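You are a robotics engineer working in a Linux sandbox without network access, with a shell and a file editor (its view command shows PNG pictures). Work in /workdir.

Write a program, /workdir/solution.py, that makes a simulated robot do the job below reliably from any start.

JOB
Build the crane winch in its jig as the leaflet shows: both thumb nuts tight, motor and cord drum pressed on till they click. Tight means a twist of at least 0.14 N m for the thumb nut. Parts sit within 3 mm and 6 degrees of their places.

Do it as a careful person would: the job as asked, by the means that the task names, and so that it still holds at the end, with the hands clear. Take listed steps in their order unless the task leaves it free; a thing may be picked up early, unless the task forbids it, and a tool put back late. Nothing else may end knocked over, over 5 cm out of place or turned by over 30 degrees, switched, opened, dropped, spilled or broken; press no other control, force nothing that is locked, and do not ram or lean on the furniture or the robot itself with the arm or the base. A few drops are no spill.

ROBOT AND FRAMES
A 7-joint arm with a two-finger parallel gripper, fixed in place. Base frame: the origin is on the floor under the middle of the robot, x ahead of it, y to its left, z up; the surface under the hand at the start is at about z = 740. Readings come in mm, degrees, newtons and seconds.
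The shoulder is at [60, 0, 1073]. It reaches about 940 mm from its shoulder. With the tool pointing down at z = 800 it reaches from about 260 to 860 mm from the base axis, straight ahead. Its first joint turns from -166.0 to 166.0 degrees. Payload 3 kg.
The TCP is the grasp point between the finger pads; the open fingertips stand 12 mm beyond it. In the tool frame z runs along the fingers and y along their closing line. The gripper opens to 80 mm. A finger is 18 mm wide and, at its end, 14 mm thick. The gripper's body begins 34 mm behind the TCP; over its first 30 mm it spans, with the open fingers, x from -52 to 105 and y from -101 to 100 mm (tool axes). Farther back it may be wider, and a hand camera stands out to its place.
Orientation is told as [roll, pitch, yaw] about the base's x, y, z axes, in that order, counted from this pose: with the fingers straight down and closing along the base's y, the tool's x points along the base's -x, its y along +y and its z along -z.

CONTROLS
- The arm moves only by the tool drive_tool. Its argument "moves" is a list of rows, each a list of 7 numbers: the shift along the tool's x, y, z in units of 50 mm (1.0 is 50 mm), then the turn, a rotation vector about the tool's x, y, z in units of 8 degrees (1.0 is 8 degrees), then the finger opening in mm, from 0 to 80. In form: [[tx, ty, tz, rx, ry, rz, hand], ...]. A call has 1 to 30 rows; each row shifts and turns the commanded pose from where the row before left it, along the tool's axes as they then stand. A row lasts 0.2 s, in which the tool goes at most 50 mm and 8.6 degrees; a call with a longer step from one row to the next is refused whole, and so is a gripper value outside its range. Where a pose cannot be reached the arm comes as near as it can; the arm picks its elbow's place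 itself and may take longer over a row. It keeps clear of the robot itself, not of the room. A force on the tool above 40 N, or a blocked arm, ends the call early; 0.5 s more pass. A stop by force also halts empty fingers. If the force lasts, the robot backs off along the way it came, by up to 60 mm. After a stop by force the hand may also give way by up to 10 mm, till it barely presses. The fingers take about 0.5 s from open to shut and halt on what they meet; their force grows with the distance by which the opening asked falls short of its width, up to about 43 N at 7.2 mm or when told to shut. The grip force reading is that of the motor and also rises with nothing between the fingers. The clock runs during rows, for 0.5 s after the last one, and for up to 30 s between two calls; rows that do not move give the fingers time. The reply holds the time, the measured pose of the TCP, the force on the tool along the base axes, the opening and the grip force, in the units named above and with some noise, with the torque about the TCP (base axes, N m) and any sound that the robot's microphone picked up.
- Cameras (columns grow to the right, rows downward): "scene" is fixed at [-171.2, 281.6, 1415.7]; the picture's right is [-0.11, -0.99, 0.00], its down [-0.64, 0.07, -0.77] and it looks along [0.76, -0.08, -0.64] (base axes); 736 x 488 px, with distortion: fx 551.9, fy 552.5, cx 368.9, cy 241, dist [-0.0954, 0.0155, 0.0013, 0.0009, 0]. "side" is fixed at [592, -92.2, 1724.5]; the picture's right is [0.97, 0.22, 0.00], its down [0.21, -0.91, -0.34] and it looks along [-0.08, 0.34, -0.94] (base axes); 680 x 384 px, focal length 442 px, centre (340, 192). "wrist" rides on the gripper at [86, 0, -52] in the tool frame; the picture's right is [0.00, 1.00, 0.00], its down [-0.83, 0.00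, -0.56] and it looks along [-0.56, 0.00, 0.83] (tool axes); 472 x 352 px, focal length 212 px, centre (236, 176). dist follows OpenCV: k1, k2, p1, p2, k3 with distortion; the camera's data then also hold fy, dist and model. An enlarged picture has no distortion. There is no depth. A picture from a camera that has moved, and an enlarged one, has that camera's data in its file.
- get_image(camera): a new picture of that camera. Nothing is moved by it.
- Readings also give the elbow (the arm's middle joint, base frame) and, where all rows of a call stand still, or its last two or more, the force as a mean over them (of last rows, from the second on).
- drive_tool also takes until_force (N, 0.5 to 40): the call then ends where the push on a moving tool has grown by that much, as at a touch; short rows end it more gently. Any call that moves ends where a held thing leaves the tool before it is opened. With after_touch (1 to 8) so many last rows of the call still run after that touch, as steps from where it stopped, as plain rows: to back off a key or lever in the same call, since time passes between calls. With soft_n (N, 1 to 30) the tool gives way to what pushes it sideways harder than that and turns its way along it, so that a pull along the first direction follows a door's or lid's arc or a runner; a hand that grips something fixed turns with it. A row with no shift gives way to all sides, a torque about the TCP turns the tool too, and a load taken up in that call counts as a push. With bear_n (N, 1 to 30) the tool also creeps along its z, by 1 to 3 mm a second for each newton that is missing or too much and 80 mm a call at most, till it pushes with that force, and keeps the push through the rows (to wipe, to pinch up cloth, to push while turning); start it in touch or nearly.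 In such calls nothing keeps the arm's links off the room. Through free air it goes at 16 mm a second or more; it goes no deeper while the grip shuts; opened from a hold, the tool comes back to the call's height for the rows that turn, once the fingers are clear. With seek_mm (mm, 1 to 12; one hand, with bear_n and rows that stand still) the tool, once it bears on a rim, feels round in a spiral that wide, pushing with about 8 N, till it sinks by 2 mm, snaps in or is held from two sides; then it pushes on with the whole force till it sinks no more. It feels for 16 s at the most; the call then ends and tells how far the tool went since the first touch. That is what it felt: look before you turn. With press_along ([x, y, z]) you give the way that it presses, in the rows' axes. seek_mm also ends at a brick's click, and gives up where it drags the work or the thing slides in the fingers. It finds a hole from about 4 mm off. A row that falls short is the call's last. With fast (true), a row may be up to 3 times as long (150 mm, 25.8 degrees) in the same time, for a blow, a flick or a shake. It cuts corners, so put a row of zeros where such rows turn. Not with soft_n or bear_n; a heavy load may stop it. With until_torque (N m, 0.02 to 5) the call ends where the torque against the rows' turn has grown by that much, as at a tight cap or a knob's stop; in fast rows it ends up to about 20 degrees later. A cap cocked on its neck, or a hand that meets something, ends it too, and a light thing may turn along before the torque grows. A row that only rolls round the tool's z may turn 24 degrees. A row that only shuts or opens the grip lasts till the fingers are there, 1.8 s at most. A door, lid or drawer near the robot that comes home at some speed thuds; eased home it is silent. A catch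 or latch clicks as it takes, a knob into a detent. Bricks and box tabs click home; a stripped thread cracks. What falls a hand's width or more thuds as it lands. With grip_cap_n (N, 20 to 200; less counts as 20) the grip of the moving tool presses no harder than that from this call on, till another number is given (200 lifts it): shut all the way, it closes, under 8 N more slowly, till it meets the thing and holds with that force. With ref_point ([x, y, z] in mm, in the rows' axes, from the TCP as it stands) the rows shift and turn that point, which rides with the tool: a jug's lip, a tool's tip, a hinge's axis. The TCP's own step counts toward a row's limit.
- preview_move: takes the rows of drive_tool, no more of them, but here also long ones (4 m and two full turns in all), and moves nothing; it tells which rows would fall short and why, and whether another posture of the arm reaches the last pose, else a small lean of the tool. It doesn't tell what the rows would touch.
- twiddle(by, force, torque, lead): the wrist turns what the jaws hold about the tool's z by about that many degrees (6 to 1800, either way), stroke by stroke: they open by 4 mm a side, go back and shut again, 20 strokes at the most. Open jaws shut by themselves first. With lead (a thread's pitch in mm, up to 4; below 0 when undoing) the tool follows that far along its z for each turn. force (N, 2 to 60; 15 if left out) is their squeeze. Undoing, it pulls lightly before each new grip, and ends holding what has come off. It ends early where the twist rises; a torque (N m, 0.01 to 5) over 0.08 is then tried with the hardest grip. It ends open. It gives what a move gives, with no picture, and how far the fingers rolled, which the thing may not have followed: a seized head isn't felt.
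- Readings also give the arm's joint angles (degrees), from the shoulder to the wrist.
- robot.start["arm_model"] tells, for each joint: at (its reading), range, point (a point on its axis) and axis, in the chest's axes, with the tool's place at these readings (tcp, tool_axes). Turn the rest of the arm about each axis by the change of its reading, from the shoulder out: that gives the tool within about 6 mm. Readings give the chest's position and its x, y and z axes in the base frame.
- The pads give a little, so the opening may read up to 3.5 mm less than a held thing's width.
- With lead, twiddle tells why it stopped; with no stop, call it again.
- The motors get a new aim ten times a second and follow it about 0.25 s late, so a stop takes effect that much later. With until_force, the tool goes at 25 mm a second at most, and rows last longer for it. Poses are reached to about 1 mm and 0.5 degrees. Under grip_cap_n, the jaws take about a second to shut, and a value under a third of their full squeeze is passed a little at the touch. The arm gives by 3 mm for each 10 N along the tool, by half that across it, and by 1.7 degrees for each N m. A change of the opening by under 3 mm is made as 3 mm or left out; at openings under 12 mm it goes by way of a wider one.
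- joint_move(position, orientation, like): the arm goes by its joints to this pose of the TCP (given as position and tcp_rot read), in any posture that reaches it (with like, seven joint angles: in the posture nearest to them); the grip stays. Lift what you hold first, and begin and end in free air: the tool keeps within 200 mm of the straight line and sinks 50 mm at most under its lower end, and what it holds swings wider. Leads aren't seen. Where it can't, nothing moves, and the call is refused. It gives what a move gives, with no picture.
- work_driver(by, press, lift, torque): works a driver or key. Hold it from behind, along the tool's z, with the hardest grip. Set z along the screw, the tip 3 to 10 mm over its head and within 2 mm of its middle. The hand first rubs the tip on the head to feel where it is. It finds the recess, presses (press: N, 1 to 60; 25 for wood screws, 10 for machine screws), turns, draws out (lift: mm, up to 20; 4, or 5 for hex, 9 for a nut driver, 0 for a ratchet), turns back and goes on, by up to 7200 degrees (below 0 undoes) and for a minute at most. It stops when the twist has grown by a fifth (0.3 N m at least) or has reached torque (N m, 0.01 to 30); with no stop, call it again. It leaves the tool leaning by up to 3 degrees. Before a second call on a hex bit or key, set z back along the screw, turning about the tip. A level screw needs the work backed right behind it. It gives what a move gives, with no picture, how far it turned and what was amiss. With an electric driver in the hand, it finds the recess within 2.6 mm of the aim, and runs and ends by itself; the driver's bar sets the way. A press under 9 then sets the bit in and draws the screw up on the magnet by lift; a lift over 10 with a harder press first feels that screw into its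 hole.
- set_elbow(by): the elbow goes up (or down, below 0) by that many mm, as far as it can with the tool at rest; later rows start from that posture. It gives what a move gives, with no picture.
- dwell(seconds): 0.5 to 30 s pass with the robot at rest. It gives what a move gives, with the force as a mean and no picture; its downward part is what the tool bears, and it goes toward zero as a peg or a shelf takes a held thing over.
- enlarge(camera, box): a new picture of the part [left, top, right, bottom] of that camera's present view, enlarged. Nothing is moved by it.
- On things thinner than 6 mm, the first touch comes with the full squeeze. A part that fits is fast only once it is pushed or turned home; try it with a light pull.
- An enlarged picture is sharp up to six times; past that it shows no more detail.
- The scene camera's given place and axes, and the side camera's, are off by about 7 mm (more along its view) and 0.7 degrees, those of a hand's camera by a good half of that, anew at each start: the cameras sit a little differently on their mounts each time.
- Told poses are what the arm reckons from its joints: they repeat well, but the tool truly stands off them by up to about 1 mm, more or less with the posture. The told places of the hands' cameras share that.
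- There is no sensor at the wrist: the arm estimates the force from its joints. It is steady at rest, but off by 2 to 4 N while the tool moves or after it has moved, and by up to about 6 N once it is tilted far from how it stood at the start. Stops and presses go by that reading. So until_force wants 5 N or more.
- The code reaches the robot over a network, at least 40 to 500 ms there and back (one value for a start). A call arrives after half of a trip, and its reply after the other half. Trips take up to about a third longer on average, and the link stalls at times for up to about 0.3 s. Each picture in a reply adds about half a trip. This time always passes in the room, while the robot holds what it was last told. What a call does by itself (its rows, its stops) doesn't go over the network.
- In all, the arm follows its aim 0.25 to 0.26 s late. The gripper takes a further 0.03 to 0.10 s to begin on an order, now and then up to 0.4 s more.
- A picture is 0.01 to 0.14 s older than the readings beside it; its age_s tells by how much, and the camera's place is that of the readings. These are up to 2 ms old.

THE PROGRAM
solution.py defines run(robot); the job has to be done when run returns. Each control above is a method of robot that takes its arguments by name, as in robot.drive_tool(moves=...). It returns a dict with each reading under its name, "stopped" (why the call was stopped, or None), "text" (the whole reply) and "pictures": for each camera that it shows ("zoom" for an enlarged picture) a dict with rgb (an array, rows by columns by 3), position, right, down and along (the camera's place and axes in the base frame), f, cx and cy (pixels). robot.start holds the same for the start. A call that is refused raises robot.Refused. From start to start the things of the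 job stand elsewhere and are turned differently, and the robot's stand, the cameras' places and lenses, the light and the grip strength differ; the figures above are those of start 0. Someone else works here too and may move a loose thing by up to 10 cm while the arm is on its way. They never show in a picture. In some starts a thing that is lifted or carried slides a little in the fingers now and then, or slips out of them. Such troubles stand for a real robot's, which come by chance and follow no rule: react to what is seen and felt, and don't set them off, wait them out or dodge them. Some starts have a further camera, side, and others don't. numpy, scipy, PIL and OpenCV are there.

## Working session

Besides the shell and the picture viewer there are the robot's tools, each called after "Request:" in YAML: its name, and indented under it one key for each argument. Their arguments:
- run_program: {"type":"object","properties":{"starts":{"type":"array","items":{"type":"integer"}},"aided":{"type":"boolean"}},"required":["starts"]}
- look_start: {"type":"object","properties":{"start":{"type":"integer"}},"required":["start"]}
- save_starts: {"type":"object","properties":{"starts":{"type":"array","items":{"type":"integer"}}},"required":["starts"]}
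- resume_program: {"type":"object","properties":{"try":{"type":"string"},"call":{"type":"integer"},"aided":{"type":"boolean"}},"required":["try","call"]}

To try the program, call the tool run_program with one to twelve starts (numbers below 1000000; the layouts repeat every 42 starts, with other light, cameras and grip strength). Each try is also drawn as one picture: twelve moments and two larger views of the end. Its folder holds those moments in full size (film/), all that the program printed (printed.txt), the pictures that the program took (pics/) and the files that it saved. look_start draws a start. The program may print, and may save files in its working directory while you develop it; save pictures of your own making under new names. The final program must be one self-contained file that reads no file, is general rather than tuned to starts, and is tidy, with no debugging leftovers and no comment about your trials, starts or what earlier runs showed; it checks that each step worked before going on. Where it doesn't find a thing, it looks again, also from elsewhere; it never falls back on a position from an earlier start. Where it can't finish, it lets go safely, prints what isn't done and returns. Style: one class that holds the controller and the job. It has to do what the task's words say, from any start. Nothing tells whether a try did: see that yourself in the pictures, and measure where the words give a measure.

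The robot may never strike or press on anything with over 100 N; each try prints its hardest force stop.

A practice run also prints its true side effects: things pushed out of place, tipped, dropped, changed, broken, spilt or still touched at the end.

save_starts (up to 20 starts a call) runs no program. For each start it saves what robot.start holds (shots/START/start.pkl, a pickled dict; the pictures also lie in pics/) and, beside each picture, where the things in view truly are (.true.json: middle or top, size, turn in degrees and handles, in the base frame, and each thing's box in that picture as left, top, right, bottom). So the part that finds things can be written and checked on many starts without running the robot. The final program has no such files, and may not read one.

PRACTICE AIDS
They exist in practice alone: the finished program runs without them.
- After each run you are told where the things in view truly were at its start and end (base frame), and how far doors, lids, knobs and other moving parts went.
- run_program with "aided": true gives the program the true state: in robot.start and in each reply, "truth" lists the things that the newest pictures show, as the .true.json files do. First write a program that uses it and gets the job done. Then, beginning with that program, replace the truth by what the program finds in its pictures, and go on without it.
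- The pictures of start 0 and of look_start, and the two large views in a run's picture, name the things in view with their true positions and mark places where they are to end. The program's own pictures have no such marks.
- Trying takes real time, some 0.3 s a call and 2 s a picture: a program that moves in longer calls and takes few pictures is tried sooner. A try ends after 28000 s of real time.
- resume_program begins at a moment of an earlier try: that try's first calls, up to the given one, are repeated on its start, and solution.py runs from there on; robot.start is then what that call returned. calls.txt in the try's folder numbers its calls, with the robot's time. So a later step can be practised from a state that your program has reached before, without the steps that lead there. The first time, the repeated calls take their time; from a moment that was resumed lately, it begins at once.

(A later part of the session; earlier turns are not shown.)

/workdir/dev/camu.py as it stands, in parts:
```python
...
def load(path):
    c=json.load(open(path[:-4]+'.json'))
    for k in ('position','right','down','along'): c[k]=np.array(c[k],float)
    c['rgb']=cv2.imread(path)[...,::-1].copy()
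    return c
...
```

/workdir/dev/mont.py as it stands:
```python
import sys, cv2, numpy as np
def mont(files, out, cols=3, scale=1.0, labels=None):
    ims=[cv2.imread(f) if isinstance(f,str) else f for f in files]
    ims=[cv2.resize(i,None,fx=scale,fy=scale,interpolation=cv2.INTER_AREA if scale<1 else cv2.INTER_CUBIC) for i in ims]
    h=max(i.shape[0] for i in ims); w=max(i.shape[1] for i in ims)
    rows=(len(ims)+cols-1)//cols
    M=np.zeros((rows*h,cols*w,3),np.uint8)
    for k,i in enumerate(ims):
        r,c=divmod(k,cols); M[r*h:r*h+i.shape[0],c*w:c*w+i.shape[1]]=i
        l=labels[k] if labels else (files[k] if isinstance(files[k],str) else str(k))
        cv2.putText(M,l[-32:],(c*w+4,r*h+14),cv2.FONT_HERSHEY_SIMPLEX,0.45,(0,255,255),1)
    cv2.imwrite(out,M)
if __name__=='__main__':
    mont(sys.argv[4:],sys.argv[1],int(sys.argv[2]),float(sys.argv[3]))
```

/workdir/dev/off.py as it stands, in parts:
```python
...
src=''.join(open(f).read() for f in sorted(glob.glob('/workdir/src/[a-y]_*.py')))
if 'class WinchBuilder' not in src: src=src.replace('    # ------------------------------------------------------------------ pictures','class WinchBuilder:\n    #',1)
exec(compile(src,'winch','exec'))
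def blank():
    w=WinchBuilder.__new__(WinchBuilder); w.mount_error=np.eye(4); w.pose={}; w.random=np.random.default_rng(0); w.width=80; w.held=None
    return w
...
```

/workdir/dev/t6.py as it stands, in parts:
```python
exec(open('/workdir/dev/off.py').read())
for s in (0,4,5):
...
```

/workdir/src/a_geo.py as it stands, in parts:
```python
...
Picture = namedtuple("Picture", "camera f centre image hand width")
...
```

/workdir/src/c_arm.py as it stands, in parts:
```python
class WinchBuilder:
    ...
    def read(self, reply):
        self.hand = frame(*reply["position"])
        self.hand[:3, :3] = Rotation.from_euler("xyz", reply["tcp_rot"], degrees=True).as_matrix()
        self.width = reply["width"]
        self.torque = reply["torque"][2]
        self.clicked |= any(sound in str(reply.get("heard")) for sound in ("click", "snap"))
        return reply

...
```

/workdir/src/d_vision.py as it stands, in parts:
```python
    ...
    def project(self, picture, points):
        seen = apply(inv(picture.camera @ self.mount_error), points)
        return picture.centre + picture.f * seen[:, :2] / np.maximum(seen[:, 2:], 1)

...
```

```bash
cd /workdir && for s in 1 14; do echo == $s; awk '/>> mount left shaft/{f=1} f{print; n++} n>45{exit}' runs/028_start$s/log.txt | cut -c1-230 | grep -v 'TEXT\|fit' | head -32; done; grep -n 'left the tool' runs/02[4-8]_start*/log.txt | cut -c1-150
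```

```text
== 1
>> mount left shaft
>> pick left shaft
#42 t78 drive n11  p [301.11, -14.29, 80.4] [-0.2, -0.1, -22.9] F [-0.7, -0.6, 0.4] T 0.04 w 19.8 g 0.1 j3/7 -43.5 40.4  
#45 t80 drive n2  p [299.01, -13.39, 56.9] [-0.2, -0.2, -23.4] F [0.5, -0.7, 0.7] T 0.07 w 19.8 g 0.1 j3/7 -41.7 40.4  
#46 t81 drive n5 {'until_force': 10} p [298.51, -12.59, 36.9] [-0.2, -0.2, -23.4] F [0.5, -0.2, 2.0] T 0.12 w 19.8 g 0.1 j3/7 -40.1 39.9  
#48 t83 drive n3  p [298.51, -12.69, 37.0] [-0.2, -0.2, -23.4] F [0.0, 0.0, 1.9] T 0.13 w 3.3 g 29.1 j3/7 -40.1 39.9  
#49 t85 drive n7  p [298.41, -13.19, 61.7] [-0.2, -0.2, -23.4] F [1.1, 0.1, -0.9] T -0.16 w 3.3 g 29.1 j3/7 -41.7 40.7  
<< pick left shaft True 
>> insert left shaft
#50 t87 drive n19  p [129.79, -5.46, 104.6] [-0.5, -0.4, 28.6] F [1.6, -1.3, -0.5] T 0.0 w 0.0 g 23.1 j3/7 -39.9 6.6 stopped in row 9: the held thing left the tool; the commanded pose is  
<< insert left shaft False gap 60.3
>> put_down
#51 t88 drive n3  p [129.79, -5.66, 104.7] [-0.5, -0.3, 28.6] F [-0.7, -1.0, -0.4] T -0.03 w 10.9 g 0.1 j3/7 -40.0 6.7  
#52 t90 drive n5  p [129.5, -5.76, 149.6] [-0.5, -0.4, 28.6] F [1.2, -1.3, -1.1] T -0.05 w 10.9 g 0.1 j3/7 -44.9 11.0  
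<< put_down  
>> search left shaft
#53 t93 drive n15  p [130.27, -116.16, 269.8] [-0.2, 8.0, 90.0] F [-0.4, -1.4, 1.0] T -0.05 w 79.9 g 0.2 j3/7 -55.6 -27.5  
    TRUE moved short shaft [165.6, -7.8, 1.6] yaw -94.9 tilt 90
>> take_stock
<< take_stock ['tray', 'drum', 'left nut', 'right nut'] 
#55 t100 drive n10  p [-169.77, -214.94, 270.2] [-0.3, 8.0, 89.9] F [0.6, -2.2, 0.9] T -0.04 w 79.9 g 0.0 j3/7 -19.1 12.0  
>> take_stock
<< take_stock ['bridge', 'spacer', 'left nut', 'right nut'] 
#57 t106 drive n11  p [190.13, -215.26, 270.1] [0.0, 8.0, 90.0] F [-0.2, 0.8, 0.5] T -0.02 w 79.9 g 0.1 j3/7 -62.9 -31.3  
>> take_stock
<< take_stock ['tray', 'drum', 'left nut', 'right nut'] 
#59 t112 drive n7  p [0.13, -215.17, 270.3] [0.0, 8.0, 90.0] F [0.5, -1.3, 0.4] T 0.13 w 79.9 g 0.0 j3/7 -37.3 -9.2  
>> take_stock
<< take_stock ['tray', 'bridge', 'drum', 'spacer', 'left nut', 'right nut'] 
#61 t118 drive n10  p [-280.02, -120.11, 270.7] [0.0, 8.0, 90.0] F [-1.4, -2.1, 0.9] T -0.01 w 79.9 g 0.1 j3/7 -15.1 20.6  
>> take_stock
<< take_stock ['bridge', 'spacer', 'left nut', 'right nut'] 
== 14
>> mount left shaft
>> pick left shaft
#32 t79 drive n21  p [276.26, 18.8, 81.2] [-0.1, 0.0, 42.2] F [1.8, -0.8, -1.0] T 0.01 w 19.8 g 0.1 j3/7 -16.3 -3.4  
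#35 t81 drive n2  p [277.25, 17.24, 57.7] [-0.1, 0.0, 41.1] F [1.4, -1.4, -0.1] T 0.08 w 19.8 g 0.0 j3/7 -17.5 -3.3  
#36 t82 drive n5 {'until_force': 10} p [276.19, 18.73, 37.2] [-0.1, 0.1, 41.2] F [0.7, -1.9, 0.8] T 0.13 w 19.8 g 0.1 j3/7 -16.9 -3.2  
#38 t84 drive n3  p [276.26, 18.66, 37.3] [-0.1, 0.1, 41.2] F [0.7, -2.1, 1.0] T 0.14 w 3.4 g 21.1 j3/7 -16.9 -3.2  
#39 t87 drive n7  p [276.47, 18.16, 62.0] [-0.1, 0.1, 41.2] F [1.6, -2.4, 0.2] T 0.09 w 3.4 g 21.3 j3/7 -17.3 -3.1  
<< pick left shaft True 
>> insert left shaft
#40 t91 drive n18  p [-20.6, -0.76, 65.5] [-0.1, 0.1, 74.9] F [1.1, -1.4, -0.4] T 0.07 w 0.0 g 16.3 j3/7 -10.2 -14.1 stopped in row 18: the held thing left the tool; the commanded pose is 
<< insert left shaft False gap 21.2
>> put_down
#41 t92 drive n3  p [-20.6, -0.76, 65.5] [-0.1, 0.2, 74.9] F [1.2, -1.4, -0.4] T 0.07 w 10.9 g 0.0 j3/7 -10.2 -14.1  
#42 t94 drive n5  p [-21.17, -0.76, 109.9] [-0.1, 0.2, 74.9] F [2.6, -1.9, -1.5] T -0.05 w 10.9 g 0.0 j3/7 -11.4 -12.6  
<< put_down  
>> search left shaft
#43 t97 drive n9  p [-20.76, -110.57, 269.6] [0.1, 7.8, 89.9] F [1.9, -2.1, -0.1] T -0.1 w 80.1 g 0.1 j3/7 -13.9 -22.9  
>> take_stock
<< take_stock ['tray', 'case', 'drum', 'left nut', 'right nut'] 
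#45 t104 drive n7  p [-169.62, -215.25, 269.7] [0.0, 8.1, 89.9] F [2.5, -2.0, -0.8] T 0.02 w 80.1 g 0.0 j3/7 -5.1 -7.9  
    TRUE moved short shaft [-20.8, 0.4, 26.7] yaw -137.0 tilt 0
>> take_stock
<< take_stock ['case', 'bridge', 'drum', 'left nut', 'right nut'] 
#47 t113 drive n11  p [190.3, -214.97, 269.8] [0.0, 8.1, 89.9] F [2.1, 0.3, -1.5] T 0.12 w 80.1 g 0.1 j3/7 -29.5 -49.5  
>> take_stock
<< take_stock ['tray', 'case', 'bridge', 'drum', 'spacer', 'left nut', 'right nut'] 
#49 t121 drive n7  p [-0.41, -214.75, 270.0] [0.0, 8.1, 89.9] F [1.8, -2.0, -0.8] T 0.11 w 80.1 g 0.0 j3/7 -20.5 -25.9  
>> take_stock
<< take_stock ['tray', 'case', 'bridge', 'drum', 'spacer', 'left nut', 'right nut'] 
#51 t130 drive n10  p [-280.2, -119.63, 270.1] [0.0, 8.1, 89.9] F [1.8, -3.4, 0.9] T -0.11 w 80.1 g 0.1 j3/7 4.0 4.4  
>> take_stock
<< take_stock ['case', 'drum', 'spacer', 'left nut'] 
runs/024_start3/log.txt:155:#96 t198 drive n12  p [39.46, -0.74, 116.1] [-0.2, 0.4, 88.9] F [-0.9, -1.5, -1.5] T 0.0 w 0.0 g 18.8 j3/7 -6.3 -27.7 stop
runs/025_start15/log.txt:61:#44 t95 drive n7 {'until_force': 6.0} p [0.59, 0.41, 33.8] [-0.1, -0.1, -0.1] F [0.1, -0.2, 0.3] T 0.1 w 0.8 g 0.1 j3/7 -2
runs/025_start18/log.txt:386:#224 t342 drive n8  p [68.26, 2.67, 88.2] [-0.2, 9.6, 75.1] F [1.1, 1.6, 0.4] T 0.02 w 0.0 g 22.5 j3/7 8.5 -10.1 stopped 
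runs/025_start6/log.txt:39:#30 t64 drive n22  p [-266.56, 67.78, 138.6] [-0.1, -10.3, 141.3] F [1.7, 0.6, -4.3] T 0.03 w 0.0 g 22.0 j3/7 24.0 -47.0 st
runs/025_start6/log.txt:395:#224 t343 drive n14  p [140.47, -29.37, 87.3] [-0.2, -0.2, 23.1] F [0.7, -0.3, -1.9] T -0.18 w 0.0 g 21.1 j3/7 0.6 33.0 st
runs/026_start11/log.txt:110:#70 t113 drive n15  p [136.84, -26.57, 103.8] [0.0, 0.0, 32.6] F [0.6, 0.0, 0.5] T 0.08 w 0.0 g 30.4 j3/7 -29.2 2.3 stopp
runs/026_start48/log.txt:73:#49 t94 drive n15  p [-18.89, -0.82, 66.0] [0.3, -9.9, 75.0] F [1.1, -0.1, -0.6] T -0.09 w 0.0 g 24.3 j3/7 -1.2 -10.9 stop
runs/026_start53/log.txt:36:#28 t61 drive n13  p [-21.94, 1.72, 42.6] [-0.4, -0.5, 181.8] F [-0.5, 0.6, -0.1] T -0.03 w 10.5 g 28.5 j3/7 22.8 -105.2 s
runs/028_start1/log.txt:75:#50 t87 drive n19  p [129.79, -5.46, 104.6] [-0.5, -0.4, 28.6] F [1.6, -1.3, -0.5] T 0.0 w 0.0 g 23.1 j3/7 -39.9 6.6 stoppe
runs/028_start14/log.txt:34:#27 t60 drive n7  p [-254.57, 13.07, 37.7] [0.2, 0.1, 184.1] F [3.1, -0.7, -0.8] T -0.04 w 0.0 g 0.0 j3/7 -2.7 -94.4 stopp
runs/028_start14/log.txt:58:#40 t91 drive n18  p [-20.6, -0.76, 65.5] [-0.1, 0.1, 74.9] F [1.1, -1.4, -0.4] T 0.07 w 0.0 g 16.3 j3/7 -10.2 -14.1 stopp
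```

```bash
cd /workdir && cat > dev/drops.py <<'E'
exec(open('/workdir/dev/off.py').read())
def LD(f):
    d=pickle.load(open(f,'rb'))
    d['pictures']=[Picture(*p)._replace(image=cv2.imdecode(p[3],1).astype('f4')) for p in d['pictures']]
    w=blank(); w.mount_error=d['mount']; w.floor=d['floor']; w.pose=dict(d['pose']); w.leaflet=d['leaflet']; w.built=d['built']; w.on_tray=d['on_tray']
    d['c']=np.array(d['truth']['centre'],float); d['id']=f.split('start')[1].replace('.pkl','')
    return w,d
ALL=[f for f in sorted(glob.glob('/workdir/runs/028_start*/d??.pkl')) if pickle.load(open(f,'rb'))['truth']['centre'][2]>300]
def of(*names): return [f for f in ALL if any(n in pickle.load(open(f,'rb'))['name'] for n in names)]
def plain(w,p,c):
    im=np.clip(p.image,0,255).astype('u1')[...,::-1].copy(); uv=w.project(p,c[None])[0]
    cv2.drawMarker(im,tuple(np.round(uv).astype(int)),(255,0,255),cv2.MARKER_CROSS,8); return im[::-1,::-1].copy()
E
cat > /tmp/v.py <<'E'
exec(open('/workdir/dev/drops.py').read())
ims=[];lab=[]
for f in of('shaft'):
    w,d=LD(f)
    for p in d['pictures']: ims.append(plain(w,p,d['c'])); lab.append(d['id']+' '+d['name'])
mont(ims,'/tmp/m.png',3,0.85,lab); print(len(ALL))
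E
python /tmp/v.py
```

```text
84
```

View /tmp/m.png

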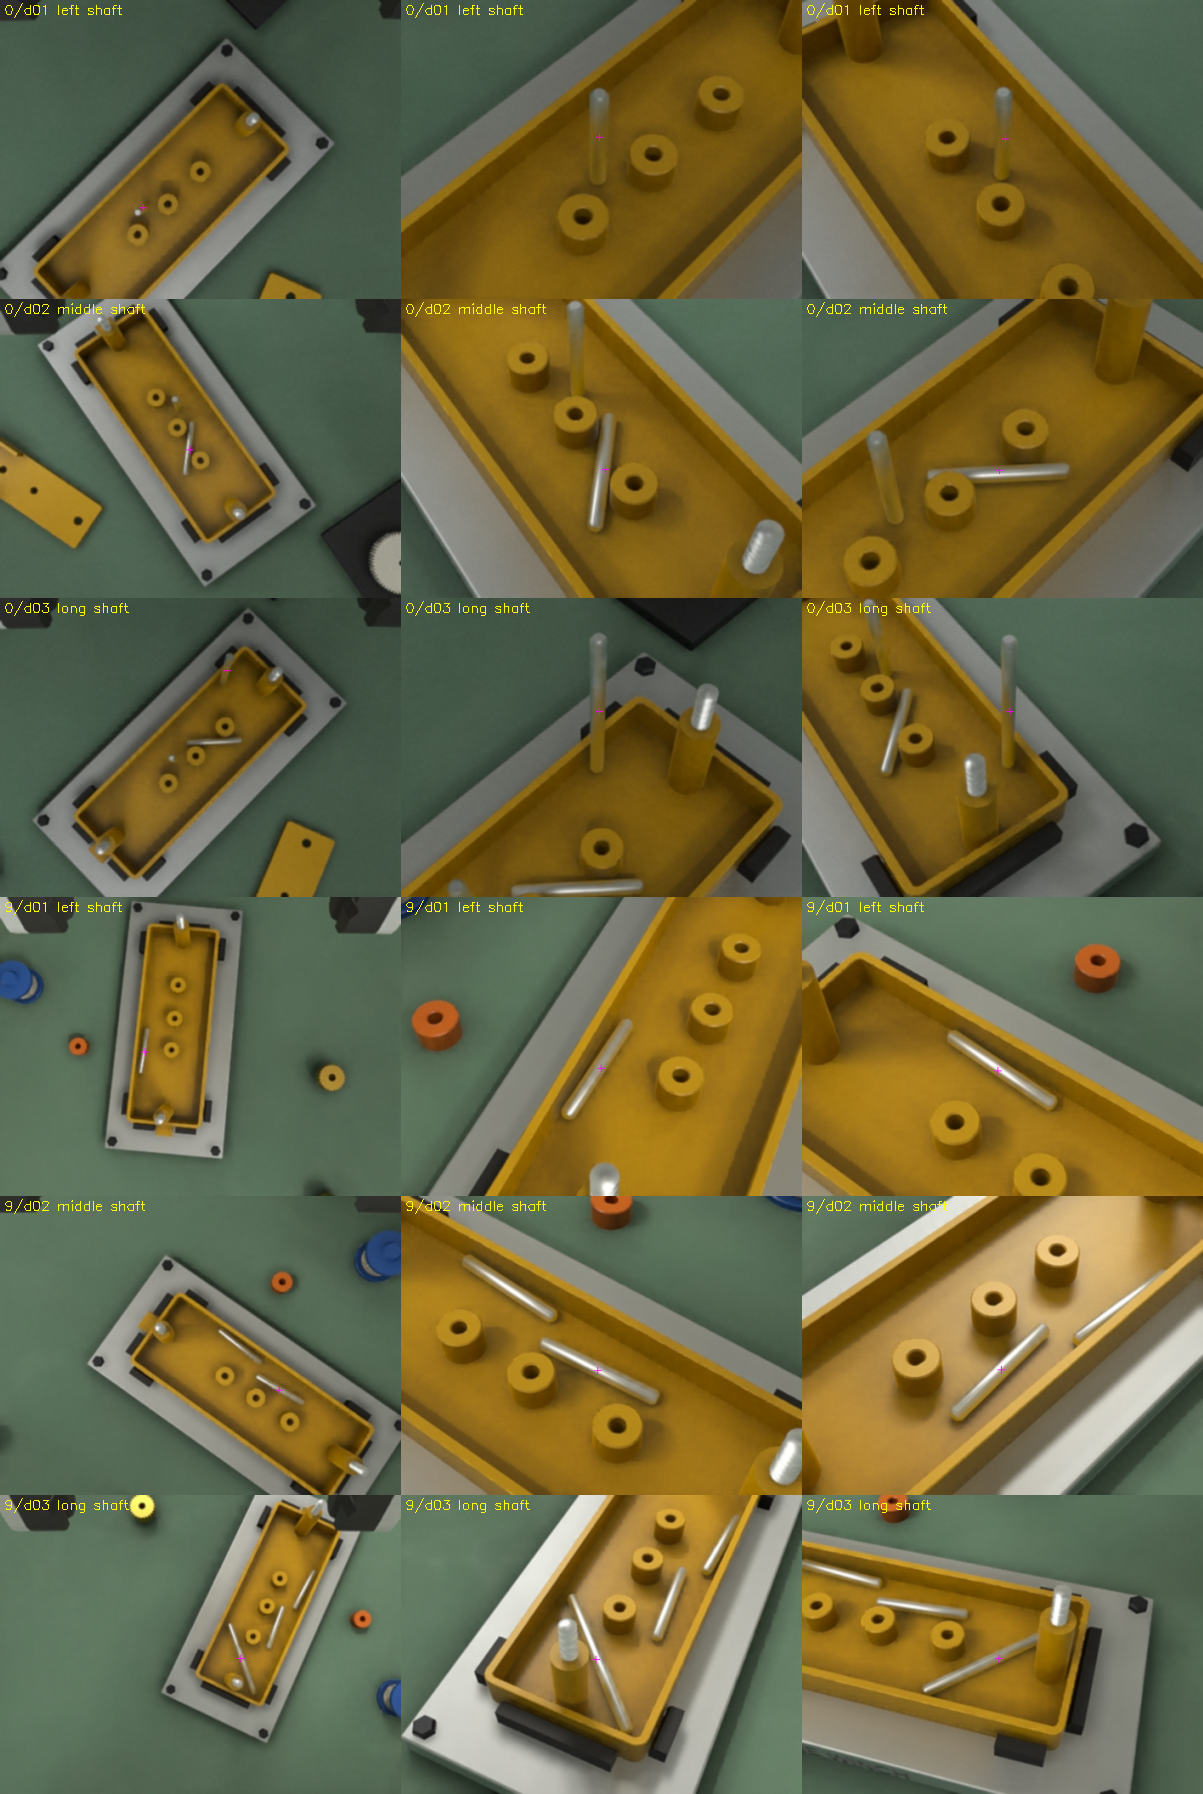

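```bash
cd /workdir && cat > /tmp/v.py <<'E'
exec(open('/workdir/dev/drops.py').read())
ims=[];lab=[]
for f in of(*sys.argv[1:]):
    w,d=LD(f)
    for p in d['pictures'][1:2]: ims.append(plain(w,p,d['c'])); lab.append(d['id']+' '+d['name']+' '+str(d['truth']['tilt']))
mont(ims,'/tmp/m.png',6,0.55,lab); print(len(ims))
E
python /tmp/v.py nut gear
```

```text
36
```

View /tmp/m.png

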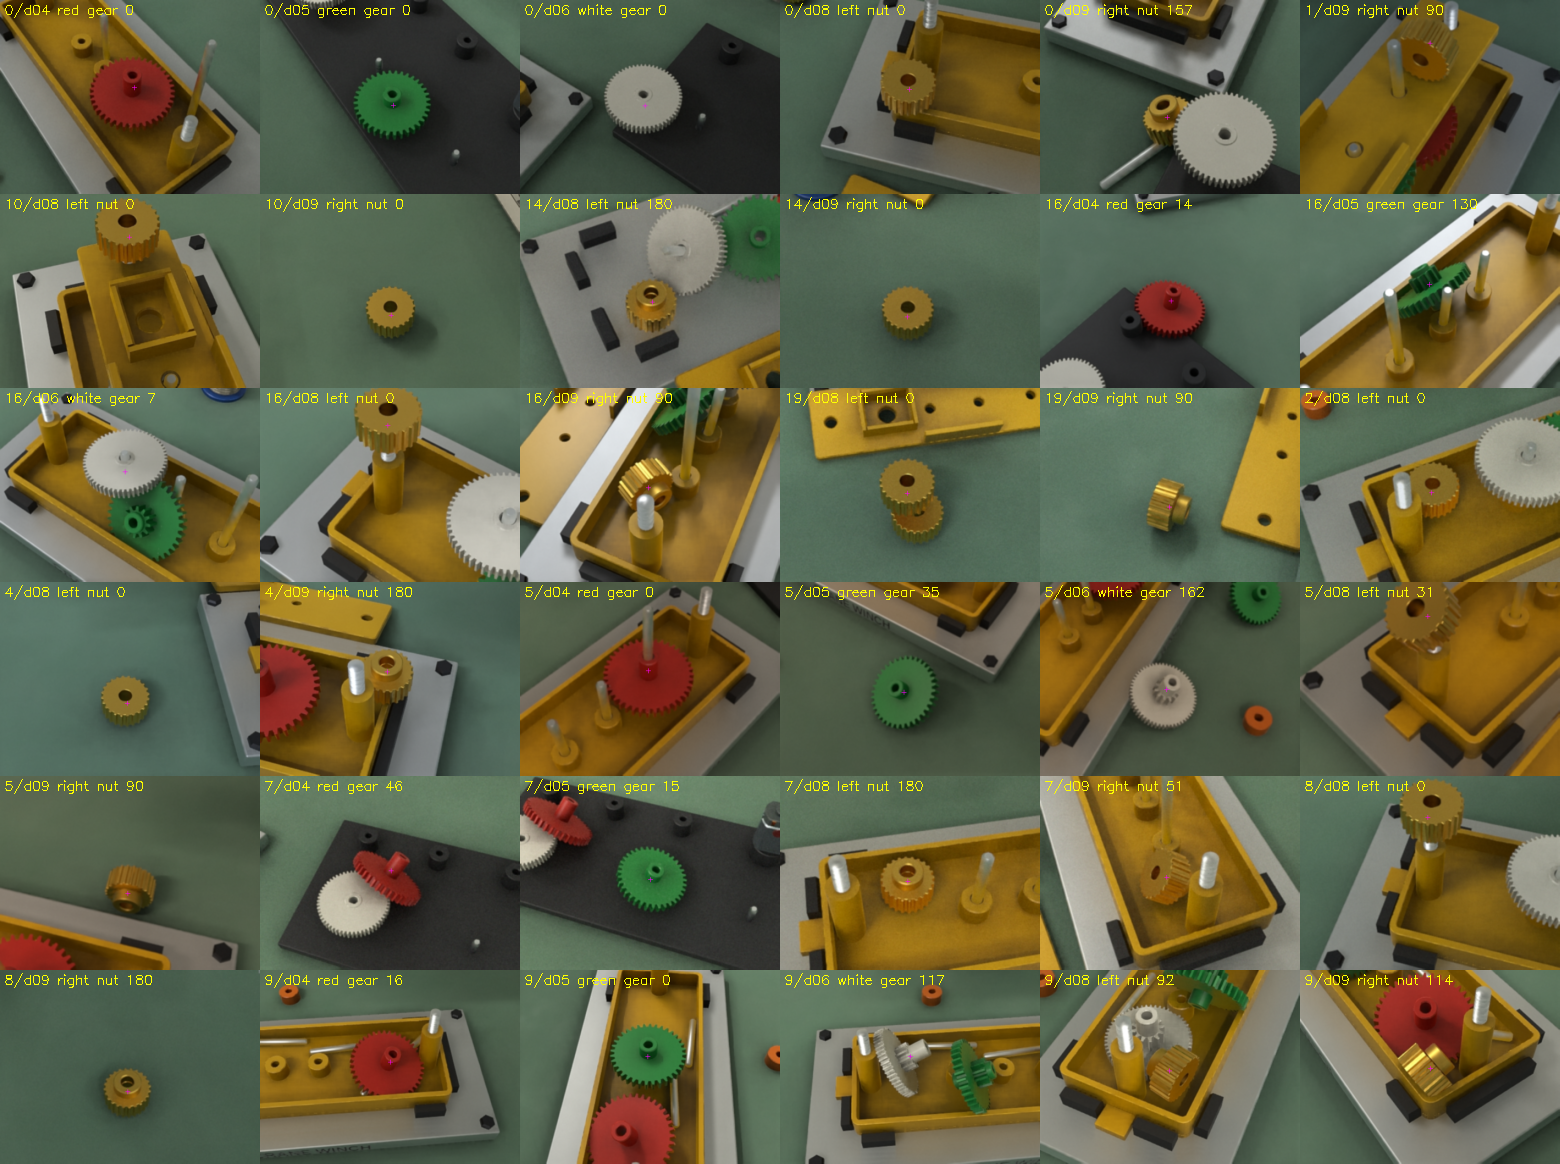

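```bash
cd /workdir && cp -r src src_ctx4
grep -h -A1 'previ' runs/027*/log.txt | cut -c1-400 | head -12; ls runs | tail -30 | tr '\n' ' '; grep -rh 'preview' runs/027*/calls.txt | head -3 | cut -c1-300; grep -h 'PREV\|in reach' runs/027*/log.txt runs/027*/printed.txt | head -8 | cut -c1-400
```

```text
025_start17 025_start18 025_start6 025_start8 025_start9 026_start11 026_start12 026_start13 026_start15 026_start18 026_start3 026_start44 026_start45 026_start48 026_start53 026_start57 026_start6 027_start14 028_start0 028_start1 028_start10 028_start14 028_start16 028_start19 028_start2 028_start4 028_start5 028_start7 028_start8 028_start9 206 336.9 s preview_move
207 337.1 s preview_move
PREVIEW {'stopped': None, 'text': 'every row is in reach', 'every row is in reach': '', 'truth': [{'name': 'winch case', 'centre': [595.0, 206.0, 773.0], 'size': [162.0, 56.0, 46.0], 'yaw': -45.0, 'tilt': 0, 'foot_top_z': [750.0, 796.0]}, {'name': 'long shaft', 'centre': [620.0, 182.0, 782.0], 'size': [4.0, 4.0, 58.0], 'yaw': -166.0, 'tilt': 0, 'foot_top_z': [753.0, 811.0]}, {'name': 'red gear', '
PREVIEW {'stopped': None, 'text': 'every row is in reach', 'every row is in reach': '', 'truth': [{'name': 'winch case', 'centre': [595.0, 206.0, 773.0], 'size': [162.0, 56.0, 46.0], 'yaw': -45.0, 'tilt': 0, 'foot_top_z': [750.0, 796.0]}, {'name': 'long shaft', 'centre': [620.0, 182.0, 782.0], 'size': [4.0, 4.0, 58.0], 'yaw': -166.0, 'tilt': 0, 'foot_top_z': [753.0, 811.0]}, {'name': 'red gear', '
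```

```bash
cd /workdir && cat > /tmp/v.py <<'E'
exec(open('/workdir/dev/drops.py').read())
ims=[];lab=[]
for f in of(*sys.argv[1:]):
    w,d=LD(f)
    for p in d['pictures'][1:2]: ims.append(plain(w,p,d['c'])); lab.append(d['id']+' '+d['name']+' '+str(d['truth']['tilt']))
mont(ims,'/tmp/m.png',6,0.55,lab); print(len(ims))
E
python /tmp/v.py motor drum spacer bridge
```

```text
42
```

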